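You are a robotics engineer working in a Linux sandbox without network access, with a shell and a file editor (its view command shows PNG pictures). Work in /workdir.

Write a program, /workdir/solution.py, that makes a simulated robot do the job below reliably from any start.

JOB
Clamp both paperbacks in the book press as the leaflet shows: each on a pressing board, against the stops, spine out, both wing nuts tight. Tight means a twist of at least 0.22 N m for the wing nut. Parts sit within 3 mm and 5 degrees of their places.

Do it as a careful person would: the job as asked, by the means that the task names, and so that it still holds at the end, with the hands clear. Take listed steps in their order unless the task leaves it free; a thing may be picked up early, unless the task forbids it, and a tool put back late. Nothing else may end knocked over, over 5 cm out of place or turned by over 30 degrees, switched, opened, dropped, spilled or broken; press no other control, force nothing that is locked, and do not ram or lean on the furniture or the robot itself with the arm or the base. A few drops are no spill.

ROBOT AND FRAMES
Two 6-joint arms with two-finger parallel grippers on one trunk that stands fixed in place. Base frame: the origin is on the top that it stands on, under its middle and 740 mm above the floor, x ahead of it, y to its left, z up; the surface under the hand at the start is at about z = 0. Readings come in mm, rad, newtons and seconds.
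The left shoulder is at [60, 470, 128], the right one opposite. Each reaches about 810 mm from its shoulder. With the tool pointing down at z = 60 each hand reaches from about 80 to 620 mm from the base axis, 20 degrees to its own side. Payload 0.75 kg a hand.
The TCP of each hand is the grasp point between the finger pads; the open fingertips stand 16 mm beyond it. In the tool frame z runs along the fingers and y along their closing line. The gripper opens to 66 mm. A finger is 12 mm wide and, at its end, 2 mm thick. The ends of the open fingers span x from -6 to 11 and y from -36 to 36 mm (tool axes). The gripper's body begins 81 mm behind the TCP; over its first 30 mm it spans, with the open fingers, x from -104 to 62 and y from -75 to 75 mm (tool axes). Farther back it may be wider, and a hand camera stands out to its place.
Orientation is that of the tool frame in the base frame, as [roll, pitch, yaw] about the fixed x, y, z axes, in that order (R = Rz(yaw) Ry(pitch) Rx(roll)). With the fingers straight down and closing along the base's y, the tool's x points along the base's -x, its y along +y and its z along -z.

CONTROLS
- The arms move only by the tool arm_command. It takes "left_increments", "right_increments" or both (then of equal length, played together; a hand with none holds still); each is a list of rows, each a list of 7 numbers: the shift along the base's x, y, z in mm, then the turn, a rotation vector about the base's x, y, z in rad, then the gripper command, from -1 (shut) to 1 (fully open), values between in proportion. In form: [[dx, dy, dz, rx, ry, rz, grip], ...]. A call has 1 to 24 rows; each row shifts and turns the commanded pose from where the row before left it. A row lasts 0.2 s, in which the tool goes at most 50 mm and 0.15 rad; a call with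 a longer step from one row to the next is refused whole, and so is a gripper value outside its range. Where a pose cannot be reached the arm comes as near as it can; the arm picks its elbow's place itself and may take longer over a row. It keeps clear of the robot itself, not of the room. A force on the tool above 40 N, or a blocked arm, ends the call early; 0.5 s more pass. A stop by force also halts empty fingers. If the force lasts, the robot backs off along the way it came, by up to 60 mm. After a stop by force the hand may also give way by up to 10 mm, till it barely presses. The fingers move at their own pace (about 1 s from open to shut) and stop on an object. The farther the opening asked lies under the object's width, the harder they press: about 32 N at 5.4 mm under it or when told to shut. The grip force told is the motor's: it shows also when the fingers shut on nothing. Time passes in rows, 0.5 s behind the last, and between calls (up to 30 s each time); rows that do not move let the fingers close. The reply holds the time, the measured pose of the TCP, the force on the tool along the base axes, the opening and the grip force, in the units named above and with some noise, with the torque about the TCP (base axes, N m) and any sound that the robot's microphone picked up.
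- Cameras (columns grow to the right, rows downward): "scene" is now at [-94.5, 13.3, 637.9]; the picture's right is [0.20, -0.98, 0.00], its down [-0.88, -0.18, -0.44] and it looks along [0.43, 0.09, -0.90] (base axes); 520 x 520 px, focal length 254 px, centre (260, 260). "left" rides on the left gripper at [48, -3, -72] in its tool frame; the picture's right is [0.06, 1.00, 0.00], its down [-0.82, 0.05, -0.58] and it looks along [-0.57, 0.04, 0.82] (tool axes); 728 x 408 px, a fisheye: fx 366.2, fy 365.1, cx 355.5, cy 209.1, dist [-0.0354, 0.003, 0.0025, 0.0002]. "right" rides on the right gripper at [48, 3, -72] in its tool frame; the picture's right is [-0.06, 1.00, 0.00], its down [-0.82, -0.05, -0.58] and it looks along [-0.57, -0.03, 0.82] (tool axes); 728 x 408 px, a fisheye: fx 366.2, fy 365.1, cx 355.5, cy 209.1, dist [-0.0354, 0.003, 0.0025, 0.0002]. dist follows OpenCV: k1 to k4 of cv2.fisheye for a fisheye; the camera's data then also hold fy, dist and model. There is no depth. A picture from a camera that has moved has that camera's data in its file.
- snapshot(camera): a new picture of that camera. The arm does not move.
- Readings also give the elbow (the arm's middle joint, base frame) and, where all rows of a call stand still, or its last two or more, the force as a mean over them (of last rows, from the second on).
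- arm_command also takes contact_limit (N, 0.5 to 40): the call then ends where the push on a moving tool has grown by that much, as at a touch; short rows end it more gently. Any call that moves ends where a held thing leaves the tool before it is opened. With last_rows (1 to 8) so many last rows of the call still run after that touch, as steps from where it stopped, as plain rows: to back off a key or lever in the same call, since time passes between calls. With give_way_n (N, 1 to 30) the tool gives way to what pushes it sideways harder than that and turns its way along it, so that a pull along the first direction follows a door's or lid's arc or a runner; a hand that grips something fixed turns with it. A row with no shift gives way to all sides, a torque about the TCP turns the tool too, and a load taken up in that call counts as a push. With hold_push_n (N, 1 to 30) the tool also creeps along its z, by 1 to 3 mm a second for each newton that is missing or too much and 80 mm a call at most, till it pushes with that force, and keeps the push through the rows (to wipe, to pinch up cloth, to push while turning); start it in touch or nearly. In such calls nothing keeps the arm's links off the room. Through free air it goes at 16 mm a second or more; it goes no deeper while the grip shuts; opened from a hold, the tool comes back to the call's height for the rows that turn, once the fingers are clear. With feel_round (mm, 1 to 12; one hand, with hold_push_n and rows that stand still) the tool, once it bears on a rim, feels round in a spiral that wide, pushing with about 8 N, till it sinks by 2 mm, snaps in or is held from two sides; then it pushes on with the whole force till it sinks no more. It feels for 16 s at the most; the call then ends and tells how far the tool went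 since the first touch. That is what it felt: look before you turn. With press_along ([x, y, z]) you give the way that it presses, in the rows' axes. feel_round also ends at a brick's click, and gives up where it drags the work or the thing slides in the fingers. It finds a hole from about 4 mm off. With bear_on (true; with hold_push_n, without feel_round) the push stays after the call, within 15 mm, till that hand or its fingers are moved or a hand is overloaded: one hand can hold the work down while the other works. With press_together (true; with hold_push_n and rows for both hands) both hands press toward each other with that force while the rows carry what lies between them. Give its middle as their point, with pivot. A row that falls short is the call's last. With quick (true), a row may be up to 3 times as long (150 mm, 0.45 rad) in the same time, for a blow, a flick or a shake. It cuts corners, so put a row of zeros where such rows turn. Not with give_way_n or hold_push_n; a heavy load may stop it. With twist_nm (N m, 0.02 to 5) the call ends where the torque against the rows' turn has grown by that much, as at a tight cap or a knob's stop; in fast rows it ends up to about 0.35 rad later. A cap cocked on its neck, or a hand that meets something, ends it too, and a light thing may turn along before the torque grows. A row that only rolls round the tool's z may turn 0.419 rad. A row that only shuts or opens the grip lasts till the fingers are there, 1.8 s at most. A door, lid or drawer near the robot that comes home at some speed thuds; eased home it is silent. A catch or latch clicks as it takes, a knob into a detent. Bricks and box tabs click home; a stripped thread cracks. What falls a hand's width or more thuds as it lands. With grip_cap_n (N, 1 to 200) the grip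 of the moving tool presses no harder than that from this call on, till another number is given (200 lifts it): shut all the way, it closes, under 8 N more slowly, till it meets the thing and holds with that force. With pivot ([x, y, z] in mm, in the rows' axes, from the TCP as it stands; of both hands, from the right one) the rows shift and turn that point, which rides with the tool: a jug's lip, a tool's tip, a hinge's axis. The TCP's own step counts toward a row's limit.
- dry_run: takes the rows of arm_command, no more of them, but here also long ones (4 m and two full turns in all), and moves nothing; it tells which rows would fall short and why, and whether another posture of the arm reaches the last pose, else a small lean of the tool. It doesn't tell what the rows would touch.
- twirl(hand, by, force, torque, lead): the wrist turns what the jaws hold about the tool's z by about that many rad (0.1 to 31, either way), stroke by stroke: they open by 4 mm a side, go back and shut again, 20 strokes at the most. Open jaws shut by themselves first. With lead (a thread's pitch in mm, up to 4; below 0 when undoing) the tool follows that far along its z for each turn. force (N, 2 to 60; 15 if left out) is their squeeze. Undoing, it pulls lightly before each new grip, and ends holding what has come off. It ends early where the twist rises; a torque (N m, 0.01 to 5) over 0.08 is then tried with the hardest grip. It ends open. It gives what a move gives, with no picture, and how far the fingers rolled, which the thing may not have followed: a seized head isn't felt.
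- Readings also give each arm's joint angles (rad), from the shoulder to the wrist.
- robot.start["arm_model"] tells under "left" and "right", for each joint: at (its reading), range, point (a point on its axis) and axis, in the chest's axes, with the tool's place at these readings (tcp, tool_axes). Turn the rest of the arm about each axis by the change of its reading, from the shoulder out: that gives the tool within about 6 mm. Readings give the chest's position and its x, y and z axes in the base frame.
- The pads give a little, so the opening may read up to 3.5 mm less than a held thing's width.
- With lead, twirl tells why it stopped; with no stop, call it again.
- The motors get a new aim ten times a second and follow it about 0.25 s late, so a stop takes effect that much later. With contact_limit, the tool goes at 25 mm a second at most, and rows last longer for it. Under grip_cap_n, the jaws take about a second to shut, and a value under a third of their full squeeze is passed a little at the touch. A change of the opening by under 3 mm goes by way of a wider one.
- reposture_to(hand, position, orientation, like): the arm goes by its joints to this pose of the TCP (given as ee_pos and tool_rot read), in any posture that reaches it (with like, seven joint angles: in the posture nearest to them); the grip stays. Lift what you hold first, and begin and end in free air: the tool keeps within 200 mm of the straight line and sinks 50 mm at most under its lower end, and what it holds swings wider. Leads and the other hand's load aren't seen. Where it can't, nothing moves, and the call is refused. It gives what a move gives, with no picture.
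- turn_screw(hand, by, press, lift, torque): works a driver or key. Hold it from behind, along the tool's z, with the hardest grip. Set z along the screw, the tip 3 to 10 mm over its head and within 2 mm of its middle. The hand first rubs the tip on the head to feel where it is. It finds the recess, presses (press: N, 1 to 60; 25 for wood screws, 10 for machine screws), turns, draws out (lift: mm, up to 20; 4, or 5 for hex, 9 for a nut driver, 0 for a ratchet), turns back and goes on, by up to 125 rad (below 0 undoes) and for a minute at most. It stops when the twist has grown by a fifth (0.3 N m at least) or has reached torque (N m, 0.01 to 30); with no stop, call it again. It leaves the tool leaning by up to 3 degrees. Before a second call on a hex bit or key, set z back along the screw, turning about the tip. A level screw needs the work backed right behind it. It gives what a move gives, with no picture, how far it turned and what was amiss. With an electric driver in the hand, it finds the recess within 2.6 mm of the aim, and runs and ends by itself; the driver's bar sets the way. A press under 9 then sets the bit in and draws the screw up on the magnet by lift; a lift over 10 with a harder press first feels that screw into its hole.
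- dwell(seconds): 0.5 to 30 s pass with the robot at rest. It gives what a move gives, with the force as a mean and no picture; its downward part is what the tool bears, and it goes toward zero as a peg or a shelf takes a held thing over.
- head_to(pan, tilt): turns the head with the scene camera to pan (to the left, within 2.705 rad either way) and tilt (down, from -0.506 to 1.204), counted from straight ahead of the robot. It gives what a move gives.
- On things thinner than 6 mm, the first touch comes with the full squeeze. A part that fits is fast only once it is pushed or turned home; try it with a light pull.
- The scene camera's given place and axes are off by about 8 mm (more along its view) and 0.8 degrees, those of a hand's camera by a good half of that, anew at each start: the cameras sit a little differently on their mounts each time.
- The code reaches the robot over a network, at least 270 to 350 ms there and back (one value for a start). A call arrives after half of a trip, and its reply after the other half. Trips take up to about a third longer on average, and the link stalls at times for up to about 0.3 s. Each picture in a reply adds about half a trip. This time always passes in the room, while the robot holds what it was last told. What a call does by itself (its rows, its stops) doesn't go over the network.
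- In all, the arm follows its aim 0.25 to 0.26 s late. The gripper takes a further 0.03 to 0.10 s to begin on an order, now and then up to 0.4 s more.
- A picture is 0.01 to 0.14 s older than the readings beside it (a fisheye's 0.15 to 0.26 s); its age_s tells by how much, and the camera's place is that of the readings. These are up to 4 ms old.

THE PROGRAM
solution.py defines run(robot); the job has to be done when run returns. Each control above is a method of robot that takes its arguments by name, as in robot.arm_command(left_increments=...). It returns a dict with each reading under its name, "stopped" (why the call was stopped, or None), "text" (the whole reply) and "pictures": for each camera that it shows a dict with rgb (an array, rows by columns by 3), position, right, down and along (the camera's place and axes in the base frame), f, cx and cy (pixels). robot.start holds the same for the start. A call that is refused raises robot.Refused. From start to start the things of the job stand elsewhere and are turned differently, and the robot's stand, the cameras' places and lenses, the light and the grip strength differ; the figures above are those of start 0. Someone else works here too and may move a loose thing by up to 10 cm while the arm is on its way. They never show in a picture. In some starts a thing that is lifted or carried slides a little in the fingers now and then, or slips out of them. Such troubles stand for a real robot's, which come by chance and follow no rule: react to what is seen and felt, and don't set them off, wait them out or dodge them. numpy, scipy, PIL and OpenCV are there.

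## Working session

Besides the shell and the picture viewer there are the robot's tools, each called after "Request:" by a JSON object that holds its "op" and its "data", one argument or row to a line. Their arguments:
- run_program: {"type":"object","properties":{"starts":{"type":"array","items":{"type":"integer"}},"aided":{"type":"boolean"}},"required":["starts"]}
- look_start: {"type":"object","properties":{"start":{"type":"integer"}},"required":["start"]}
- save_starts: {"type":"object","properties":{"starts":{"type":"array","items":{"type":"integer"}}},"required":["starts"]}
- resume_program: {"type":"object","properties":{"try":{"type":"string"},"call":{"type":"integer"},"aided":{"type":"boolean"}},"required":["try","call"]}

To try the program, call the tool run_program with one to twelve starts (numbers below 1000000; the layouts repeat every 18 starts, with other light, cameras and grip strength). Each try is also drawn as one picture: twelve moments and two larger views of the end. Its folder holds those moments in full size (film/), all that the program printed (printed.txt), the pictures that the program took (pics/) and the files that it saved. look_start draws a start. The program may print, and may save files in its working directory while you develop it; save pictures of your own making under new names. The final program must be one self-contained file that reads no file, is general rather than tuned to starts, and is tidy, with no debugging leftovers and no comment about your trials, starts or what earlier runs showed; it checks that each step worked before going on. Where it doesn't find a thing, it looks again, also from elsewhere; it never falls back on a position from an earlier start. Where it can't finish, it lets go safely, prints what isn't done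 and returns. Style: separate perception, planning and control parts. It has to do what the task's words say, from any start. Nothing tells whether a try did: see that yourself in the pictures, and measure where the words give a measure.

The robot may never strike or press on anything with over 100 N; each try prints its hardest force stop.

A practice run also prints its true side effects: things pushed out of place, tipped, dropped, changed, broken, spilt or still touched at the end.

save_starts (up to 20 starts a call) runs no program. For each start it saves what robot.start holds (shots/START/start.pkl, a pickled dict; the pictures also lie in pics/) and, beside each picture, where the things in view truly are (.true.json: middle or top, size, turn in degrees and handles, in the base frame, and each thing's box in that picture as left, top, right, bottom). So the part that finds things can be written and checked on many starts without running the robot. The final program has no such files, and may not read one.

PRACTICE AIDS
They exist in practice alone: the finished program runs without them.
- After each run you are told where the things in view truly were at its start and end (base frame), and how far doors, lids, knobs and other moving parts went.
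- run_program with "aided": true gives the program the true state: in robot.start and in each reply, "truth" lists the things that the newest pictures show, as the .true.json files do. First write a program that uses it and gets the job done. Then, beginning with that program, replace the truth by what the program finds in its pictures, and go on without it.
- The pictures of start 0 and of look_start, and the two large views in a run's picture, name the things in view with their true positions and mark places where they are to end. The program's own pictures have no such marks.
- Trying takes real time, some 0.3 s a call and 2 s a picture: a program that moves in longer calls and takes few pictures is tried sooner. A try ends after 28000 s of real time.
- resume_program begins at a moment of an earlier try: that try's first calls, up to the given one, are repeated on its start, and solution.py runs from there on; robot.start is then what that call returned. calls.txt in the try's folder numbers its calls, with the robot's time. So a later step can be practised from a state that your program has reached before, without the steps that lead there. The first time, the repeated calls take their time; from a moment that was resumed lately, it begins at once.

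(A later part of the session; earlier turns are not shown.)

Request:
{"op": "run_program", "data": {
  "starts": [0,1,3,5,6,8,12,13],
  "aided": true
}}

```text
start 0: the program ran to its end; ended at 402 s after 156 calls; force stops 0; side effects: press book was dropped, not set down; press book was dropped, not set down; picture: runs/036_start0/film.png
truly, at the start (base frame, mm): press base middle [178.0, 136.0, 67.0], turned -178.0 degrees; pressing board middle [237.0, 388.0, 27.0], turned -94.0 degrees; green paperback middle [348.0, -121.0, 61.0], turned -93.0 degrees; pressing board middle [355.0, 379.0, 27.0], turned -94.0 degrees; pink paperback middle [345.0, -176.0, 61.0], turned -93.0 degrees; press platen middle [201.0, -199.0, 43.0], turned -93.0 degrees; wing nut middle [300.0, -273.0, 20.0], turned 11.0 degrees; wing nut middle [396.0, -305.0, 20.0], turned -133.0 degrees; press parts holder middle [289.0, -204.0, 15.0], turned -93.0 degrees; book press leaflet middle [556.0, -6.0, 133.0], turned -93.0 degrees; chalk packet middle [630.0, -385.0, 70.0], turned -93.0 degrees; eraser packet middle [630.0, -385.0, 42.0], turned -88.0 degrees; staple packet middle [630.0, -385.0, 14.0], turned -91.0 degrees; book pocket packet middle [610.0, -505.0, 85.0], turned -88.0 degrees; board rest middle [296.0, 384.0, 11.0], turned -94.0 degrees; carbon paper packet middle [610.0, -505.0, 51.0], turned -91.0 degrees
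truly, at the end (base frame, mm): press base middle [178.0, 136.0, 67.0], turned -178.0 degrees; pressing board middle [237.0, 388.0, 27.0], turned -94.0 degrees; green paperback middle [264.0, -38.0, 58.0], turned -180.0 degrees; pressing board middle [179.0, 137.0, 55.0], turned 2.0 degrees; pink paperback middle [126.0, -73.0, 74.0], turned 156.0 degrees; press platen middle [201.0, -199.0, 43.0], turned -93.0 degrees; wing nut middle [299.0, -273.0, 20.0], turned 11.0 degrees; wing nut middle [396.0, -305.0, 20.0], turned -133.0 degrees; board rest middle [296.0, 384.0, 11.0], turned -94.0 degrees; book pocket packet middle [610.0, -505.0, 85.0], turned -88.0 degrees; drawing pin packet middle [630.0, 525.0, 70.0], turned -91.0 degrees; price tag packet middle [610.0, 645.0, 85.0], turned -86.0 degrees; press parts holder middle [289.0, -204.0, 15.0], turned -93.0 degrees; carbon paper packet middle [610.0, -505.0, 51.0], turned -91.0 degrees; paper clip packet middle [630.0, 525.0, 42.0], turned -86.0 degrees; index card packet middle [610.0, 645.0, 51.0], turned -93.0 degrees
T the right hand was made to drop it
green paperback [264.0, -38.0, 58.0] -180.0 86
T the left hand was made to drop it
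pink paperback [126.0, -73.0, 74.0] 156.0 180

start 1: the program ran to its end; ended at 344 s after 128 calls; force stops 0; side effects: press book was dropped, not set down; press book was dropped, not set down; picture: runs/036_start1/film.png
truly, at the start (base frame, mm): press base middle [214.0, 77.0, 67.0], turned -13.0 degrees; pressing board middle [273.0, 468.0, 27.0], turned -107.0 degrees; green paperback middle [410.0, -85.0, 61.0], turned -90.0 degrees; pressing board middle [386.0, 434.0, 27.0], turned -107.0 degrees; pink paperback middle [410.0, -140.0, 61.0], turned -90.0 degrees; press platen middle [267.0, -170.0, 43.0], turned -90.0 degrees; wing nut middle [372.0, -249.0, 20.0], turned 60.0 degrees; wing nut middle [459.0, -239.0, 20.0], turned -152.0 degrees; press parts holder middle [355.0, -170.0, 15.0], turned -90.0 degrees; book press leaflet middle [622.0, 133.0, 133.0], turned -91.0 degrees; chalk packet middle [680.0, -335.0, 70.0], turned -93.0 degrees; eraser packet middle [680.0, -335.0, 42.0], turned -88.0 degrees; staple packet middle [680.0, -335.0, 14.0], turned -91.0 degrees; book pocket packet middle [660.0, -455.0, 85.0], turned -88.0 degrees; carbon paper packet middle [660.0, -455.0, 51.0], turned -91.0 degrees; board rest middle [329.0, 451.0, 11.0], turned -107.0 degrees
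truly, at the end (base frame, mm): press base middle [214.0, 77.0, 67.0], turned -13.0 degrees; pressing board middle [273.0, 468.0, 27.0], turned -107.0 degrees; green paperback middle [198.0, -43.0, 34.0], turned -31.0 degrees; pressing board middle [215.0, 76.0, 55.0], turned -13.0 degrees; pink paperback middle [147.0, -240.0, 13.0], turned 0.0 degrees; press platen middle [267.0, -170.0, 43.0], turned -90.0 degrees; wing nut middle [372.0, -249.0, 20.0], turned 60.0 degrees; wing nut middle [459.0, -239.0, 20.0], turned -152.0 degrees; board rest middle [329.0, 451.0, 11.0], turned -107.0 degrees; book pocket packet middle [660.0, -455.0, 85.0], turned -88.0 degrees
T the right hand was made to drop it
green paperback [198.0, -43.0, 34.0] -31.0 75
T the right hand was made to drop it
pink paperback [147.0, -240.0, 13.0] 0.0 89

start 3: the program ran to its end; ended at 345 s after 124 calls; force stops 0; side effects: none; picture: runs/036_start3/film.png
truly, at the start (base frame, mm): press base middle [295.0, 63.0, 67.0], turned -177.0 degrees; pressing board middle [296.0, 401.0, 27.0], turned -102.0 degrees; green paperback middle [400.0, -92.0, 61.0], turned -93.0 degrees; pressing board middle [411.0, 377.0, 27.0], turned -102.0 degrees; pink paperback middle [397.0, -147.0, 61.0], turned -93.0 degrees; press platen middle [253.0, -170.0, 43.0], turned -93.0 degrees; wing nut middle [339.0, -272.0, 20.0], turned 91.0 degrees; wing nut middle [571.0, -229.0, 12.0], turned -12.0 degrees; press parts holder middle [341.0, -174.0, 15.0], turned -93.0 degrees; book press leaflet middle [612.0, 102.0, 133.0], turned -91.0 degrees; board rest middle [354.0, 389.0, 11.0], turned -102.0 degrees; chalk packet middle [680.0, -335.0, 70.0], turned -93.0 degrees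; eraser packet middle [680.0, -335.0, 42.0], turned -88.0 degrees; book pocket packet middle [660.0, -455.0, 85.0], turned -88.0 degrees; staple packet middle [680.0, -335.0, 14.0], turned -91.0 degrees; carbon paper packet middle [660.0, -455.0, 51.0], turned -91.0 degrees
truly, at the end (base frame, mm): press base middle [295.0, 63.0, 67.0], turned -177.0 degrees; pressing board middle [296.0, 401.0, 27.0], turned -102.0 degrees; green paperback middle [367.0, -117.0, 86.0], turned -101.0 degrees; pressing board middle [296.0, 64.0, 55.0], turned 3.0 degrees; pink paperback middle [397.0, -150.0, 61.0], turned -93.0 degrees; press platen middle [254.0, -171.0, 43.0], turned -92.0 degrees; wing nut middle [339.0, -273.0, 20.0], turned 91.0 degrees; board rest middle [354.0, 389.0, 11.0], turned -102.0 degrees; book pocket packet middle [660.0, -455.0, 85.0], turned -88.0 degrees; press parts holder middle [341.0, -175.0, 15.0], turned -93.0 degrees
T the right hand was made to drop it
green paperback [367.0, -117.0, 86.0] -101.0 95
T no hand can bring the pink paperback to its place
pink paperback [397.0, -150.0, 61.0] -93.0 90

start 5: the program ran to its end; ended at 416 s after 159 calls; force stops 0; side effects: none; picture: runs/036_start5/film.png
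truly, at the start (base frame, mm): press base middle [365.0, 19.0, 67.0], turned -169.0 degrees; pressing board middle [268.0, 424.0, 27.0], turned -116.0 degrees; green paperback middle [410.0, -135.0, 61.0], turned -90.0 degrees; pressing board middle [373.0, 372.0, 27.0], turned -116.0 degrees; pink paperback middle [410.0, -190.0, 61.0], turned -90.0 degrees; press platen middle [267.0, -220.0, 43.0], turned -90.0 degrees; wing nut middle [370.0, -323.0, 20.0], turned 33.0 degrees; wing nut middle [547.0, -304.0, 12.0], turned -75.0 degrees; press parts holder middle [355.0, -220.0, 15.0], turned -90.0 degrees; book press leaflet middle [614.0, 57.0, 133.0], turned -90.0 degrees; book pocket packet middle [660.0, -505.0, 85.0], turned -88.0 degrees; chalk packet middle [680.0, -385.0, 70.0], turned -93.0 degrees; eraser packet middle [680.0, -385.0, 42.0], turned -88.0 degrees; carbon paper packet middle [660.0, -505.0, 51.0], turned -91.0 degrees; staple packet middle [680.0, -385.0, 14.0], turned -91.0 degrees; receipt slip packet middle [660.0, -505.0, 17.0], turned -86.0 degrees
truly, at the end (base frame, mm): press base middle [365.0, 19.0, 67.0], turned -169.0 degrees; pressing board middle [366.0, 20.0, 55.0], turned -169.0 degrees; green paperback middle [191.0, 153.0, 53.0], turned 177.0 degrees; pressing board middle [373.0, 372.0, 27.0], turned -116.0 degrees; pink paperback middle [392.0, -165.0, 39.0], turned 130.0 degrees; press platen middle [267.0, -220.0, 43.0], turned -90.0 degrees; wing nut middle [370.0, -323.0, 20.0], turned 33.0 degrees; wing nut middle [547.0, -304.0, 12.0], turned -75.0 degrees; board rest middle [320.0, 398.0, 11.0], turned -116.0 degrees; press parts holder middle [355.0, -220.0, 15.0], turned -90.0 degrees
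T the left hand was made to drop it
green paperback [191.0, 153.0, 53.0] 177.0 90
T the right hand was made to drop it
pink paperback [392.0, -165.0, 39.0] 130.0 90

start 6: the program ran to its end; ended at 435 s after 172 calls; force stops 0; side effects: none; picture: runs/036_start6/film.png
truly, at the start (base frame, mm): press base middle [236.0, 24.0, 67.0], turned -110.0 degrees; pressing board middle [252.0, 336.0, 27.0], turned -91.0 degrees; green paperback middle [409.0, -184.0, 61.0], turned -90.0 degrees; pressing board middle [370.0, 334.0, 27.0], turned -91.0 degrees; pink paperback middle [408.0, -239.0, 61.0], turned -90.0 degrees; press platen middle [265.0, -269.0, 43.0], turned -90.0 degrees; wing nut middle [368.0, -329.0, 20.0], turned -90.0 degrees; wing nut middle [431.0, -313.0, 20.0], turned 0.0 degrees; board rest middle [311.0, 335.0, 11.0], turned -91.0 degrees; drawing pin packet middle [680.0, 475.0, 70.0], turned -91.0 degrees; price tag packet middle [660.0, 595.0, 85.0], turned -86.0 degrees; paper clip packet middle [680.0, 475.0, 42.0], turned -86.0 degrees; index card packet middle [660.0, 595.0, 51.0], turned -93.0 degrees; rubber band packet middle [680.0, 475.0, 14.0], turned -93.0 degrees; envelope packet middle [660.0, 595.0, 17.0], turned -88.0 degrees; press parts holder middle [353.0, -269.0, 15.0], turned -90.0 degrees
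truly, at the end (base frame, mm): press base middle [236.0, 24.0, 67.0], turned -110.0 degrees; pressing board middle [236.0, 23.0, 55.0], turned -110.0 degrees; green paperback middle [383.0, -105.0, 15.0], turned 90.0 degrees; pressing board middle [370.0, 334.0, 27.0], turned -91.0 degrees; pink paperback middle [-3.0, 145.0, 9.0], turned 28.0 degrees; press platen middle [265.0, -268.0, 43.0], turned -89.0 degrees; wing nut middle [368.0, -329.0, 20.0], turned -90.0 degrees; wing nut middle [431.0, -313.0, 20.0], turned 0.0 degrees; board rest middle [311.0, 335.0, 11.0], turned -91.0 degrees; press parts holder middle [353.0, -269.0, 15.0], turned -90.0 degrees; price tag packet middle [660.0, 595.0, 85.0], turned -86.0 degrees
T the right hand was made to drop it
green paperback [383.0, -105.0, 15.0] 90.0 90
T the left hand was made to drop it
pink paperback [-3.0, 145.0, 9.0] 28.0 90

start 8: the program ran to its end; ended at 364 s after 138 calls; force stops 0; side effects: none; picture: runs/036_start8/film.png
truly, at the start (base frame, mm): press base middle [352.0, 106.0, 67.0], turned 137.0 degrees; pressing board middle [260.0, 453.0, 27.0], turned -101.0 degrees; green paperback middle [410.0, -85.0, 61.0], turned -90.0 degrees; pressing board middle [375.0, 430.0, 27.0], turned -101.0 degrees; pink paperback middle [410.0, -140.0, 61.0], turned -90.0 degrees; press platen middle [267.0, -170.0, 43.0], turned -90.0 degrees; wing nut middle [356.0, -257.0, 20.0], turned 19.0 degrees; wing nut middle [474.0, -252.0, 20.0], turned -36.0 degrees; press parts holder middle [355.0, -170.0, 15.0], turned -90.0 degrees; book press leaflet middle [627.0, 114.0, 133.0], turned -91.0 degrees; board rest middle [318.0, 441.0, 11.0], turned -101.0 degrees
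truly, at the end (base frame, mm): press base middle [352.0, 106.0, 67.0], turned 137.0 degrees; pressing board middle [260.0, 453.0, 27.0], turned -101.0 degrees; green paperback middle [369.0, -46.0, 50.0], turned -133.0 degrees; pressing board middle [352.0, 106.0, 55.0], turned -43.0 degrees; pink paperback middle [198.0, -270.0, 31.0], turned -168.0 degrees; press platen middle [260.0, -172.0, 43.0], turned -82.0 degrees; wing nut middle [356.0, -257.0, 20.0], turned 19.0 degrees; wing nut middle [474.0, -252.0, 20.0], turned -36.0 degrees; board rest middle [318.0, 441.0, 11.0], turned -101.0 degrees
T the right hand was made to drop it
green paperback [369.0, -46.0, 50.0] -133.0 79
T the right hand was made to drop it
pink paperback [198.0, -270.0, 31.0] -168.0 90

start 12: the program ran to its end; ended at 394 s after 156 calls; force stops 0; side effects: press book was dropped, not set down; press book was dropped, not set down; picture: runs/036_start12/film.png
truly, at the start (base frame, mm): press base middle [326.0, 95.0, 67.0], turned -175.0 degrees; pressing board middle [232.0, 408.0, 27.0], turned -94.0 degrees; green paperback middle [401.0, -68.0, 61.0], turned -90.0 degrees; pressing board middle [349.0, 399.0, 27.0], turned -94.0 degrees; pink paperback middle [402.0, -123.0, 61.0], turned -90.0 degrees; press platen middle [137.0, -147.0, 21.0], turned -77.0 degrees; wing nut middle [379.0, -242.0, 20.0], turned -114.0 degrees; wing nut middle [479.0, -245.0, 20.0], turned -146.0 degrees; press parts holder middle [347.0, -153.0, 15.0], turned -90.0 degrees; book press leaflet middle [608.0, 183.0, 133.0], turned -89.0 degrees; board rest middle [290.0, 403.0, 11.0], turned -94.0 degrees
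truly, at the end (base frame, mm): press base middle [326.0, 95.0, 67.0], turned -175.0 degrees; pressing board middle [327.0, 95.0, 55.0], turned -174.0 degrees; green paperback middle [118.0, 165.0, 10.0], turned -40.0 degrees; pressing board middle [349.0, 399.0, 27.0], turned -94.0 degrees; pink paperback middle [233.0, -168.0, 66.0], turned -72.0 degrees; press platen middle [137.0, -147.0, 21.0], turned -78.0 degrees; wing nut middle [379.0, -243.0, 20.0], turned -114.0 degrees; wing nut middle [479.0, -246.0, 20.0], turned -146.0 degrees; board rest middle [290.0, 403.0, 11.0], turned -94.0 degrees; book pocket packet middle [660.0, -455.0, 85.0], turned -88.0 degrees
T the left hand was made to drop it
green paperback [118.0, 165.0, 10.0] -40.0 90
T the right hand was made to drop it
pink paperback [233.0, -168.0, 66.0] -72.0 94

start 13: the program ran to its end; ended at 315 s after 118 calls; force stops 0; side effects: none; picture: runs/036_start13/film.png
truly, at the start (base frame, mm): press base middle [262.0, 148.0, 67.0], turned 37.0 degrees; pressing board middle [302.0, 459.0, 27.0], turned -103.0 degrees; green paperback middle [410.0, -85.0, 61.0], turned -90.0 degrees; pressing board middle [417.0, 432.0, 27.0], turned -103.0 degrees; pink paperback middle [410.0, -140.0, 61.0], turned -90.0 degrees; press platen middle [267.0, -170.0, 43.0], turned -90.0 degrees; wing nut middle [369.0, -201.0, 20.0], turned -105.0 degrees; wing nut middle [519.0, -219.0, 7.0], turned 66.0 degrees; press parts holder middle [355.0, -170.0, 15.0], turned -90.0 degrees; book press leaflet middle [629.0, 164.0, 133.0], turned -89.0 degrees; chalk packet middle [680.0, -335.0, 70.0], turned -93.0 degrees; eraser packet middle [680.0, -335.0, 42.0], turned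 -88.0 degrees; staple packet middle [680.0, -335.0, 14.0], turned -91.0 degrees; book pocket packet middle [660.0, -455.0, 85.0], turned -88.0 degrees; carbon paper packet middle [660.0, -455.0, 51.0], turned -91.0 degrees; board rest middle [359.0, 445.0, 11.0], turned -103.0 degrees
truly, at the end (base frame, mm): press base middle [262.0, 148.0, 67.0], turned 37.0 degrees; pressing board middle [302.0, 459.0, 27.0], turned -103.0 degrees; green paperback middle [321.0, 54.0, 53.0], turned 174.0 degrees; pressing board middle [261.0, 149.0, 55.0], turned -143.0 degrees; pink paperback middle [410.0, -140.0, 61.0], turned -90.0 degrees; press platen middle [267.0, -170.0, 43.0], turned -90.0 degrees; wing nut middle [369.0, -201.0, 20.0], turned -105.0 degrees; board rest middle [359.0, 445.0, 11.0], turned -103.0 degrees
T the right hand was made to drop it
green paperback [321.0, 54.0, 53.0] 174.0 90
T no hand can bring the pink paperback to its place
pink paperback [410.0, -140.0, 61.0] -90.0 90
```

```bash
cd /workdir && wc -l src/* && cat mk.sh && ./mk.sh && cat src/a_geom.py src/b_parts.py src/b2_things.py
```

```text
   126 src/a_geom.py
    77 src/b2_things.py
   234 src/b_parts.py
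   334 src/c_vision.py
    72 src/d_kin.py
   143 src/e2_eyes.py
   141 src/e_world.py
   106 src/f_drive.py
   128 src/g_route.py
    79 src/h_hand.py
   252 src/i_plan.py
   273 src/j_skills.py
   409 src/k_job.py
  2374 total
#!/bin/bash
cd /workdir; cat src/a_geom.py src/b_parts.py src/b2_things.py src/c_vision.py src/e_world.py src/e2_eyes.py src/d_kin.py src/g_route.py src/i_plan.py src/f_drive.py src/h_hand.py src/j_skills.py src/k_job.py dev/dbg.py "$@" > solution.py; python -m py_compile solution.py
import collections
import contextlib
import functools
import itertools

import cv2
import numpy as np
from scipy.spatial.transform import Rotation

DEG = np.pi / 180
X, Y, Z = np.eye(3)
HANDS = ("left", "right")


class Trouble(Exception):
    """A step didn't work out."""


def require(condition, complaint):
    if not condition:
        raise Trouble(complaint)


# ============================================================================
# Geometry: poses are 4 x 4 matrices, lengths mm, angles rad
# ============================================================================

def shift(*vector):
    pose = np.eye(4)
    pose[:3, 3] = vector[0] if len(vector) == 1 else vector
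    return pose


def turn(rotation_vector, about=(0, 0, 0)):
    pose = np.eye(4)
    pose[:3, :3] = cv2.Rodrigues(np.array(rotation_vector, float))[0]
    pose[:3, 3] = about - pose[:3, :3] @ about
    return pose


def from_axes(x, y, z, origin):
    pose = np.eye(4)
    pose[:3] = np.column_stack([x, y, z, origin])
    return pose


def inverse(pose):
    result = np.eye(4)
    result[:3, :3] = pose[:3, :3].T
    result[:3, 3] = -pose[:3, :3].T @ pose[:3, 3]
    return result


def carry(pose, points):
    return np.asarray(points, float) @ pose[:3, :3].T + pose[:3, 3]


def rotation_of(pose):
    return Rotation.from_matrix(pose[:3, :3]).as_rotvec()


def from_twist(twist):
    return shift(twist[:3]) @ turn(twist[3:])


def to_twist(pose):
    return np.concatenate([pose[:3, 3], rotation_of(pose)])


def adjoint(pose):
    """Matrix that takes a twist from a pose's own frame to its parent's."""
    result = np.zeros((6, 6))
    result[:3, :3] = result[3:, 3:] = pose[:3, :3]
    result[:3, 3:] = np.cross(pose[:3, 3], pose[:3, :3].T).T
    return result


def spread(mm, degrees, frame=None):
    """Covariance of a twist with these deviations along and about a frame's axes."""
    sigma = np.concatenate([np.broadcast_to(mm, 3), np.broadcast_to(degrees, 3) * DEG])
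    root = np.diag(sigma) if frame is None else adjoint(frame) * sigma
    return root @ root.T


def unit(vectors):
    vectors = np.asarray(vectors, float)
    return vectors / np.maximum(np.linalg.norm(vectors, axis=-1, keepdims=True), 1e-9)


def wrap(angle, period=2 * np.pi):
    return (angle + period / 2) % period - period / 2


def yaw_of(pose):
    return np.arctan2(pose[1, 0], pose[0, 0])


def flat(x, y, z, yaw):
    return shift(x, y, z) @ turn(yaw * Z)


def levelled(pose, height=None):
    return flat(pose[0, 3], pose[1, 3], pose[2, 3] if height is None else height, yaw_of(pose))


def angle_between(a, b):
    return np.arccos(np.clip(unit(a) @ unit(b), -1, 1))


def blend(a, b, share):
    """The pose that share of the straight way from a to b."""
    pose = turn(share * rotation_of(b @ inverse(a))) @ a
    pose[:3, 3] = (1 - share) * a[:3, 3] + share * b[:3, 3]
    return pose


def separation(a, b):
    """Distance and angle between two poses."""
    return np.linalg.norm(a[:3, 3] - b[:3, 3]), np.linalg.norm(rotation_of(a @ inverse(b)))


def pointing(origin, closing, along):
    """The tool pose whose fingers point along one direction and close along another."""
    return from_axes(np.cross(closing, along), closing, along, origin)


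# ============================================================================
# The things of the job and the robot's hand, each in its own frame
# ============================================================================

class Shape:
    """Edge samples to match with pictures, and boxes that stand for the solid.

    A row of edges holds a point, the tangent, the normals of the two faces, whether
    the edge shows only as an outline, and whether it borders the shape's colour.
    Of a glossy shape only the outline is sure to show.
    """

    def __init__(self, colour=None, step=5.0, glossy=False):
        self.colour, self.step, self.glossy = colour, step, glossy
        self.edges, self.boxes = np.zeros((0, 14)), np.zeros((0, 2, 3))

    def line(self, a, b, one, other, smooth=False, tinted=True):
        a, b = np.array(a, float), np.array(b, float)
        count = max(1, round(np.linalg.norm(b - a) / self.step))
        points = a + np.outer((np.arange(count) + 0.5) / count, b - a)
        rest = np.tile([*unit(b - a), *one, *other, smooth, tinted], (count, 1))
        self.edges = np.vstack([self.edges, np.hstack([points, rest])])

    def border(self, a, b, face, outward, tinted=True):
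        """An edge that is an outline from wherever the face is seen."""
        self.line(a, b, face, 0.1 * np.asarray(outward) - face, tinted=tinted)

    def prism(self, outline, low, high, frame=np.eye(4), tinted=True, foot=True):
        up = frame[:3, 2]
        bottom, top = (carry(frame, [(x, y, z) for x, y in outline]) for z in (low, high))
        sides = np.cross(unit(top - np.roll(top, 1, axis=0)), up)
        for i in range(len(outline)):
            self.line(top[i - 1], top[i], up, sides[i], tinted=tinted)
            if foot:
                self.line(bottom[i - 1], bottom[i], -up, sides[i], tinted=tinted)
            corner = np.cross(sides[i - 1], sides[i]) @ up
            if corner > 0:
                self.line(bottom[i - 1], top[i - 1], sides[i - 1], sides[i], corner < 0.55, tinted)

    def solid(self, one, other):
        self.boxes = np.vstack([self.boxes, [np.sort([one, other], axis=0)]])

    def block(self, one, other, **options):
        (x0, y0, z0), (x1, y1, z1) = np.sort([one, other], axis=0)
        self.prism([(x0, y0), (x1, y0), (x1, y1), (x0, y1)], z0, z1, **options)
        self.solid(one, other)

    def rod(self, x, y, radius, low, high, **options):
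        self.prism(circle(x, y, radius), low, high, **options)
        for a, b in ((0.92, 0.38), (0.38, 0.92), (0.7, 0.7)):
            self.solid((x - a * radius, y - b * radius, low), (x + a * radius, y + b * radius, high))

    def hole(self, x, y, radius, height, facing=Z):
        rim = circle(x, y, radius)
        for i in range(len(rim)):
            self.line((*rim[i - 1], height), (*rim[i], height), facing, facing, tinted=False)

    def hull(self):
        """Points along the edges of the boxes."""
        points = []
        for low, high in self.boxes:
            ticks = [np.linspace(a, b, int((b - a) / 14) + 2) for a, b in zip(low, high)]
            grid = np.array(list(itertools.product(*ticks)))
            points.append(grid[(np.isclose(grid, low) | np.isclose(grid, high)).sum(1) >= 2])
        return np.vstack(points)

    def bounds(self):
        return np.array([self.boxes[:, 0].min(0), self.boxes[:, 1].max(0)])


def circle(x, y, radius, count=20):
    angles = np.arange(count) * 2 * np.pi / count
    return np.column_stack([x + radius * 1.008 * np.cos(angles), y + radius * 1.008 * np.sin(angles)])


def rounded(corners, radii):
    """The outline through right-angled corners, each rounded off."""
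    corners, outline = np.array(corners, float), []
    for i, (corner, radius) in enumerate(zip(corners, radii)):
        back, ahead = unit(corners[i - 1] - corner), unit(corners[(i + 1) % len(corners)] - corner)
        outline += [corner + radius * (back * (1 - np.sin(t)) + ahead * (1 - np.cos(t)))
                    for t in np.linspace(0, np.pi / 2, 4)]
    return outline


STUD_X, STUD_TOP, THREAD_END, STOP_Y, BED = 90.0, 134.0, 102.0, 47.0, 50.0
BOARD_THICK, PLATEN_THICK, BOOK_LENGTH, BOOK_WIDTH = 9.0, 16.0, 148.0, 105.0
BOOK_THICK = {"green": 20.0, "pink": 17.0}
HANDLE_TOP, NUT_SPAN, PITCH, THREAD_START = 42.0, 43.0, 1.25, 128.0
FINGERTIP = 16.0


def press_shape():
    """The origin is on the table between the studs; y points to the stops."""
    shape = Shape("blue")
    shape.block((-120.2, -44, 23.7), (120.2, 62, BED - 1.7))
    for side in (-1, 1):
        shape.block((side * 86.5, -70, 0), (side * 115, 70, 23.7), tinted=False)
        shape.rod(side * STUD_X, 0, 3.9, BED, STUD_TOP - 1, tinted=False, foot=False)
        shape.hole(side * STUD_X, 0, 3, STUD_TOP)
        shape.rod(side * 45, STOP_Y + 5, 4.8, BED, 111, foot=False)
    return shape


def eared_shape(colour, thickness):
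    """A plate with an ear at each end and a hole in each ear; the origin is under its middle."""
    shape = Shape(colour)
    half = [(76, -44), (76, -20), (116, -20), (116, 20), (76, 20), (76, 44)]
    shape.prism(rounded(half + [(-x, -y) for x, y in half], (4, 3, 8, 8, 3, 4) * 2), 0, thickness)
    shape.solid((-75, -43, 0), (75, 43, thickness))
    shape.solid((-114, -19, 0), (114, 19, thickness))
    for side in (-1, 1):
        shape.hole(side * STUD_X, 0, 4.7, thickness)
        shape.hole(side * STUD_X, 0, 4.7, 0, -Z)
    return shape


def platen_shape():
    shape = eared_shape("blue", PLATEN_THICK)
    shape.block((-54.5, -9.7, PLATEN_THICK), (54.5, 9.7, HANDLE_TOP), foot=False, tinted=False)
    return shape


def book_shape(colour):
    """The origin is in the middle; the spine faces -y and the front cover +z."""
    shape = Shape(colour)
    half = np.array([BOOK_LENGTH, BOOK_WIDTH, BOOK_THICK[colour]]) / 2
    shape.block(-half, half)
    return shape


def nut_shape():
    """The origin is under the hub; the wings stand along x."""
    shape = Shape("brass", 1.8, glossy=True)
    shape.rod(0, 0, 7.95, 0, 11.6)
    shape.hole(0, 0, 4.25, 11.6)
    shape.hole(0, 0, 4.25, 0, -Z)
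    wing = [(7.8, 2.9), (16.1, 6.0), (21.5, 14.3), (21.5, 21.2), (18.3, 24), (13.3, 24), (7.8, 11.7)]
    for side in (-1, 1):
        shape.prism(wing, -2, 2, from_axes(side * X, Z, -side * Y, 0 * Z))
        shape.solid((side * 12.5, -2, 13), (side * 21, 2, 22))
        shape.solid((side * 7, -2, 6), (side * 16, 2, 13))
    return shape


RACK_SLOTS = {"green": (-85, 55), "pink": (-29.5, 55)}


def rack_shape():
    """The parts holder: a plate with ribs on either side of each book, and two rails."""
    shape = Shape("wood")
    shape.prism([(-120, -140), (120, -140), (120, 140), (-120, 140)], 0, 8)
    shape.solid((-120, -140, 0), (120, 140, 5))
    for (colour, (x, y)), side in itertools.product(RACK_SLOTS.items(), (-1, 1)):
        middle = x + side * (BOOK_THICK[colour] / 2 + 4)
        shape.block((middle - 2.5, y - 60, 8), (middle + 2.5, y + 60, 30), tinted=False, foot=False)
    for side in (-1, 1):
        shape.block((side * 45.5, -127, 8), (side * 54.5, -49, 22), tinted=False, foot=False)
    return shape


def leaflet_shape():
    """A sheet that leans back on its stand and faces -y."""
    shape = Shape()
    for low in range(0, 265, 38):
        shape.solid((-210, low / 2 - 100, low), (210, 96, low + 38))
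    return shape


def leaflet_marks(across, up):
    """Points on the leaflet that lie so far from the middle of each of its nine drawings."""
    cells = [(x + across, y + up, 0) for x in (-135, 0, 135) for y in (46, 129, 212)]
    return carry(shift(0, -96, 0) @ turn(63 * DEG * X), cells)


MOUNTS = {"left": from_twist([47.3, -2.8, -71.1, -0.4901, -0.4617, 1.4598]),
          "right": from_twist([47.6, 2.9, -72.1, -0.4691, -0.4980, 1.5748])}
FINGER = np.array([(7.29, 0.53, 16.0), (-2.61, 0.53, 16.0), (-24.26, 6.29, -46.2), (7.29, 2.91, 16.0),
                   (15.72, 21.12, -26.2), (17.6, 25.4, -37.2), (25, 26.4, -45.2), (27, 26.4, -56), (22, 6.3, -60),
                   (-30, 7, -70), (-24, 27, -60)])
FINGER_ENDS, FINGER_TAPERS = FINGER[[1, 0]] * (1, 0, 1), (19 * DEG, 11 * DEG)


def on_finger(points, gap, side):
    return (np.asarray(points) + gap / 2 * Y) * (1, side, 1)


def fingers_shape(gap):
    """The outline of the fingers as the hand's own camera sees it, in the tool frame."""
    shape = Shape("finger", 2.0)
    for side in (-1, 1):
        corners = on_finger(FINGER, gap, side)
        for a, b, outward in ((0, 1, Z), (1, 2, -side * Y), (0, 3, Z), (3, 4, side * Y), (4, 5, side * Y)):
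            shape.border(corners[a], corners[b], unit(MOUNTS["left"][:3, 3] - corners[a]), outward)
        window = on_finger([(7.76, 6.88, -39.2), (9.15, 6.88, -44.4), (19.14, 6.88, -54.7)], gap, side)
        for a, b in zip(window, window[1:]):
            shape.border(a, b, unit(MOUNTS["left"][:3, 3] - a), Z, tinted=False)
    return shape


@functools.cache
def hand_shape(gap):
    """The room that a hand takes, in the tool frame."""
    shape = Shape()
    steps = (16, 10, 2, -8, -20, -36, -81)
    for side, (front, back) in itertools.product((-1, 1), zip(steps, steps[1:])):
        depth = min(FINGERTIP - back, 60)
        shape.solid(*on_finger([(-3 - 0.35 * depth, 0, back), (7.5 + 0.2 * depth, 3 + 0.44 * depth, front)], gap, side))
    shape.solid((-40, -75, -125), (40, 75, -81))
    shape.solid((-104, -30, -150), (62, 30, -81))
    shape.solid((34, -22, -81), (62, 22, -62))
    shape.solid((-36, -36, -235), (36, 36, -111))
    return shape


@functools.cache
def limb_shape(length, half_width=36.0):
    shape = Shape()
    shape.solid((4 - half_width, -half_width, -30), (half_width - 4, half_width, length + 20))
    return shape


def body_shape(shoulders):
    """The camera's mast and the feet of the arms, in the base frame."""
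    shape = Shape()
    shape.solid((-46, -46, 0), (46, 46, 45))
    shape.solid((-40, -24, 45), (24, 24, 720))
    for x, y, z in shoulders:
        shape.rod(x, y, 100, 0, z + 20)
    return shape


Grasp = collections.namedtuple("Grasp", "pose width opening cost")
STANDING = turn(-np.pi / 2 * X)


class Thing:
    """Something on the table, with the ways to grasp it.

    Its rests are the poses that it may lie in, the two steadiest first; its tumbles those in which it may lean on something.
    """

    def __init__(self, name, shape, rests=(), grasps=(), tumbles=(), spins=False):
        self.name, self.shape, self.grasps, self.spins = name, shape, grasps, spins
        self.rests, self.tumbles = list(rests), list(tumbles)

    def shun(self, failed):
        """Makes a grasp that failed, and those like it, dearer."""
        self.grasps = [grasp._replace(cost=grasp.cost + 6 * (np.dot((1, 60), separation(grasp.pose, failed.pose)) < 22))
                       for grasp in self.grasps]


def grasps_at(point, closing, along, leans, depth, width, spare, cost=0.0, sides=(1, -1)):
    """Grasps that meet a point at a depth behind the fingertips and lean about the closing line."""
    return [Grasp(pointing(point, side * closing, along) @ turn(lean * DEG * Y) @ shift(-2.3 * (depth < 10.5), 0, depth - FINGERTIP),
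                  width, min(width + spare, 66), cost + abs(lean) / 20)
            for side in sides for lean in leans]


def makeshift_grasps(shape, pose):
    """Level grasps from all sides of a small thing at this pose. They hold it somehow, so they have no width."""
    grasps = []
    for heading in np.arange(0, 180, 15) * DEG:
        frame = inverse(pose) @ turn(heading * Z)
        points = carry(inverse(frame), shape.edges[:, :3])
        low, high = points.min(0), points.max(0)
        middle = carry(frame, (points[:, 0].mean(), (low[1] + high[1]) / 2, low[2] + 8))
        grasps += grasps_at(middle, frame[:3, 1], -frame[:3, 2], (-42, -28, 0, 28, 42), 3.5, 0, high[1] - low[1] + 10)
    return grasps


def toppled(shape, tilt, roll):
    """The pose of a shape on the table that is rolled about its own z and then tilted, both in degrees."""
    pose = turn(tilt * DEG * X) @ turn(roll * DEG * Z)
    return shift(-carry(pose, shape.edges[:, :3])[:, 2].min() * Z) @ pose


def make_board():
    grasps = [grasp for end, (depth, cost) in itertools.product((-1, 1), ((10, 0.0), (5.9, 4.0)))
              for grasp in grasps_at((end * 91, 0, 4.5), -end * Y, -Z, [0], depth, 40, 16, cost, sides=[1])]
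    return Thing("pressing board", eared_shape("board", BOARD_THICK), [shift(0, 0, 0)], grasps)


def make_platen():
    return Thing("platen", platen_shape(), [shift(0, 0, 0)], grasps_at((0, 0, 36), Y, -Z, range(-30, 31, 10), 16, 20, 30))


def make_book(colour):
    grasps = grasps_at((0, -BOOK_WIDTH / 2, 0), Z, Y, range(-45, 46, 15), 23, BOOK_THICK[colour], 26)
    return Thing(f"{colour} paperback", book_shape(colour), [shift(0, 0, BOOK_WIDTH / 2) @ STANDING], grasps)


def make_nut():
    """It is held by the tips of its wings or by its hub; in a tight spot with less opening, or by one wing."""
    grasps = grasps_at((0, 0, 18), X, -Z, [0], 11, NUT_SPAN, 17)
    grasps += grasps_at((0, 0, 18), X, -Z, (-42, -30, -15, 15, 30, 42), 9, NUT_SPAN, 17, 1.0)
    grasps += grasps_at((0, 0, 18), X, -Z, (-117, -90, -80, 80, 90, 117), 2.5, NUT_SPAN, 14, 3.0)
    grasps += grasps_at((0, 0, 8), Y, -Z, (-42, -30, -15, 0, 15, 30, 42), 4, 16, 18, 2.0)
    grasps += grasps_at((0, 0, 18), X, -Z, (-155, -140, 140, 155), 2.5, NUT_SPAN, 14, 3.0)
    grasps += [grasp._replace(opening=grasp.width + 7, cost=grasp.cost + 5) for grasp in grasps]
    for side in (-1, 1):
        grasps += grasps_at((side * 16, 0, 18), Y, -Z, (-25, 0, 25), 5, 4, 11, 16.0)
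        grasps += grasps_at((0, 0, 18), carry(turn(side * 13 * DEG * Z), X), -Z, (-110, -90, -75, 75, 90, 110), 2.5, NUT_SPAN, 13, 4.0)
    shape = nut_shape()
    rests = [shift(0, 0, 0)] + [toppled(shape, *angles) for angles in ((117, 0), (90, -16), (90, 16))]
    tumbles = [toppled(shape, tilt, roll) for tilt in range(25, 180, 30) for roll in range(-60, 91, 30)]
    return Thing("wing nut", shape, rests, grasps, tumbles, spins=True)
```

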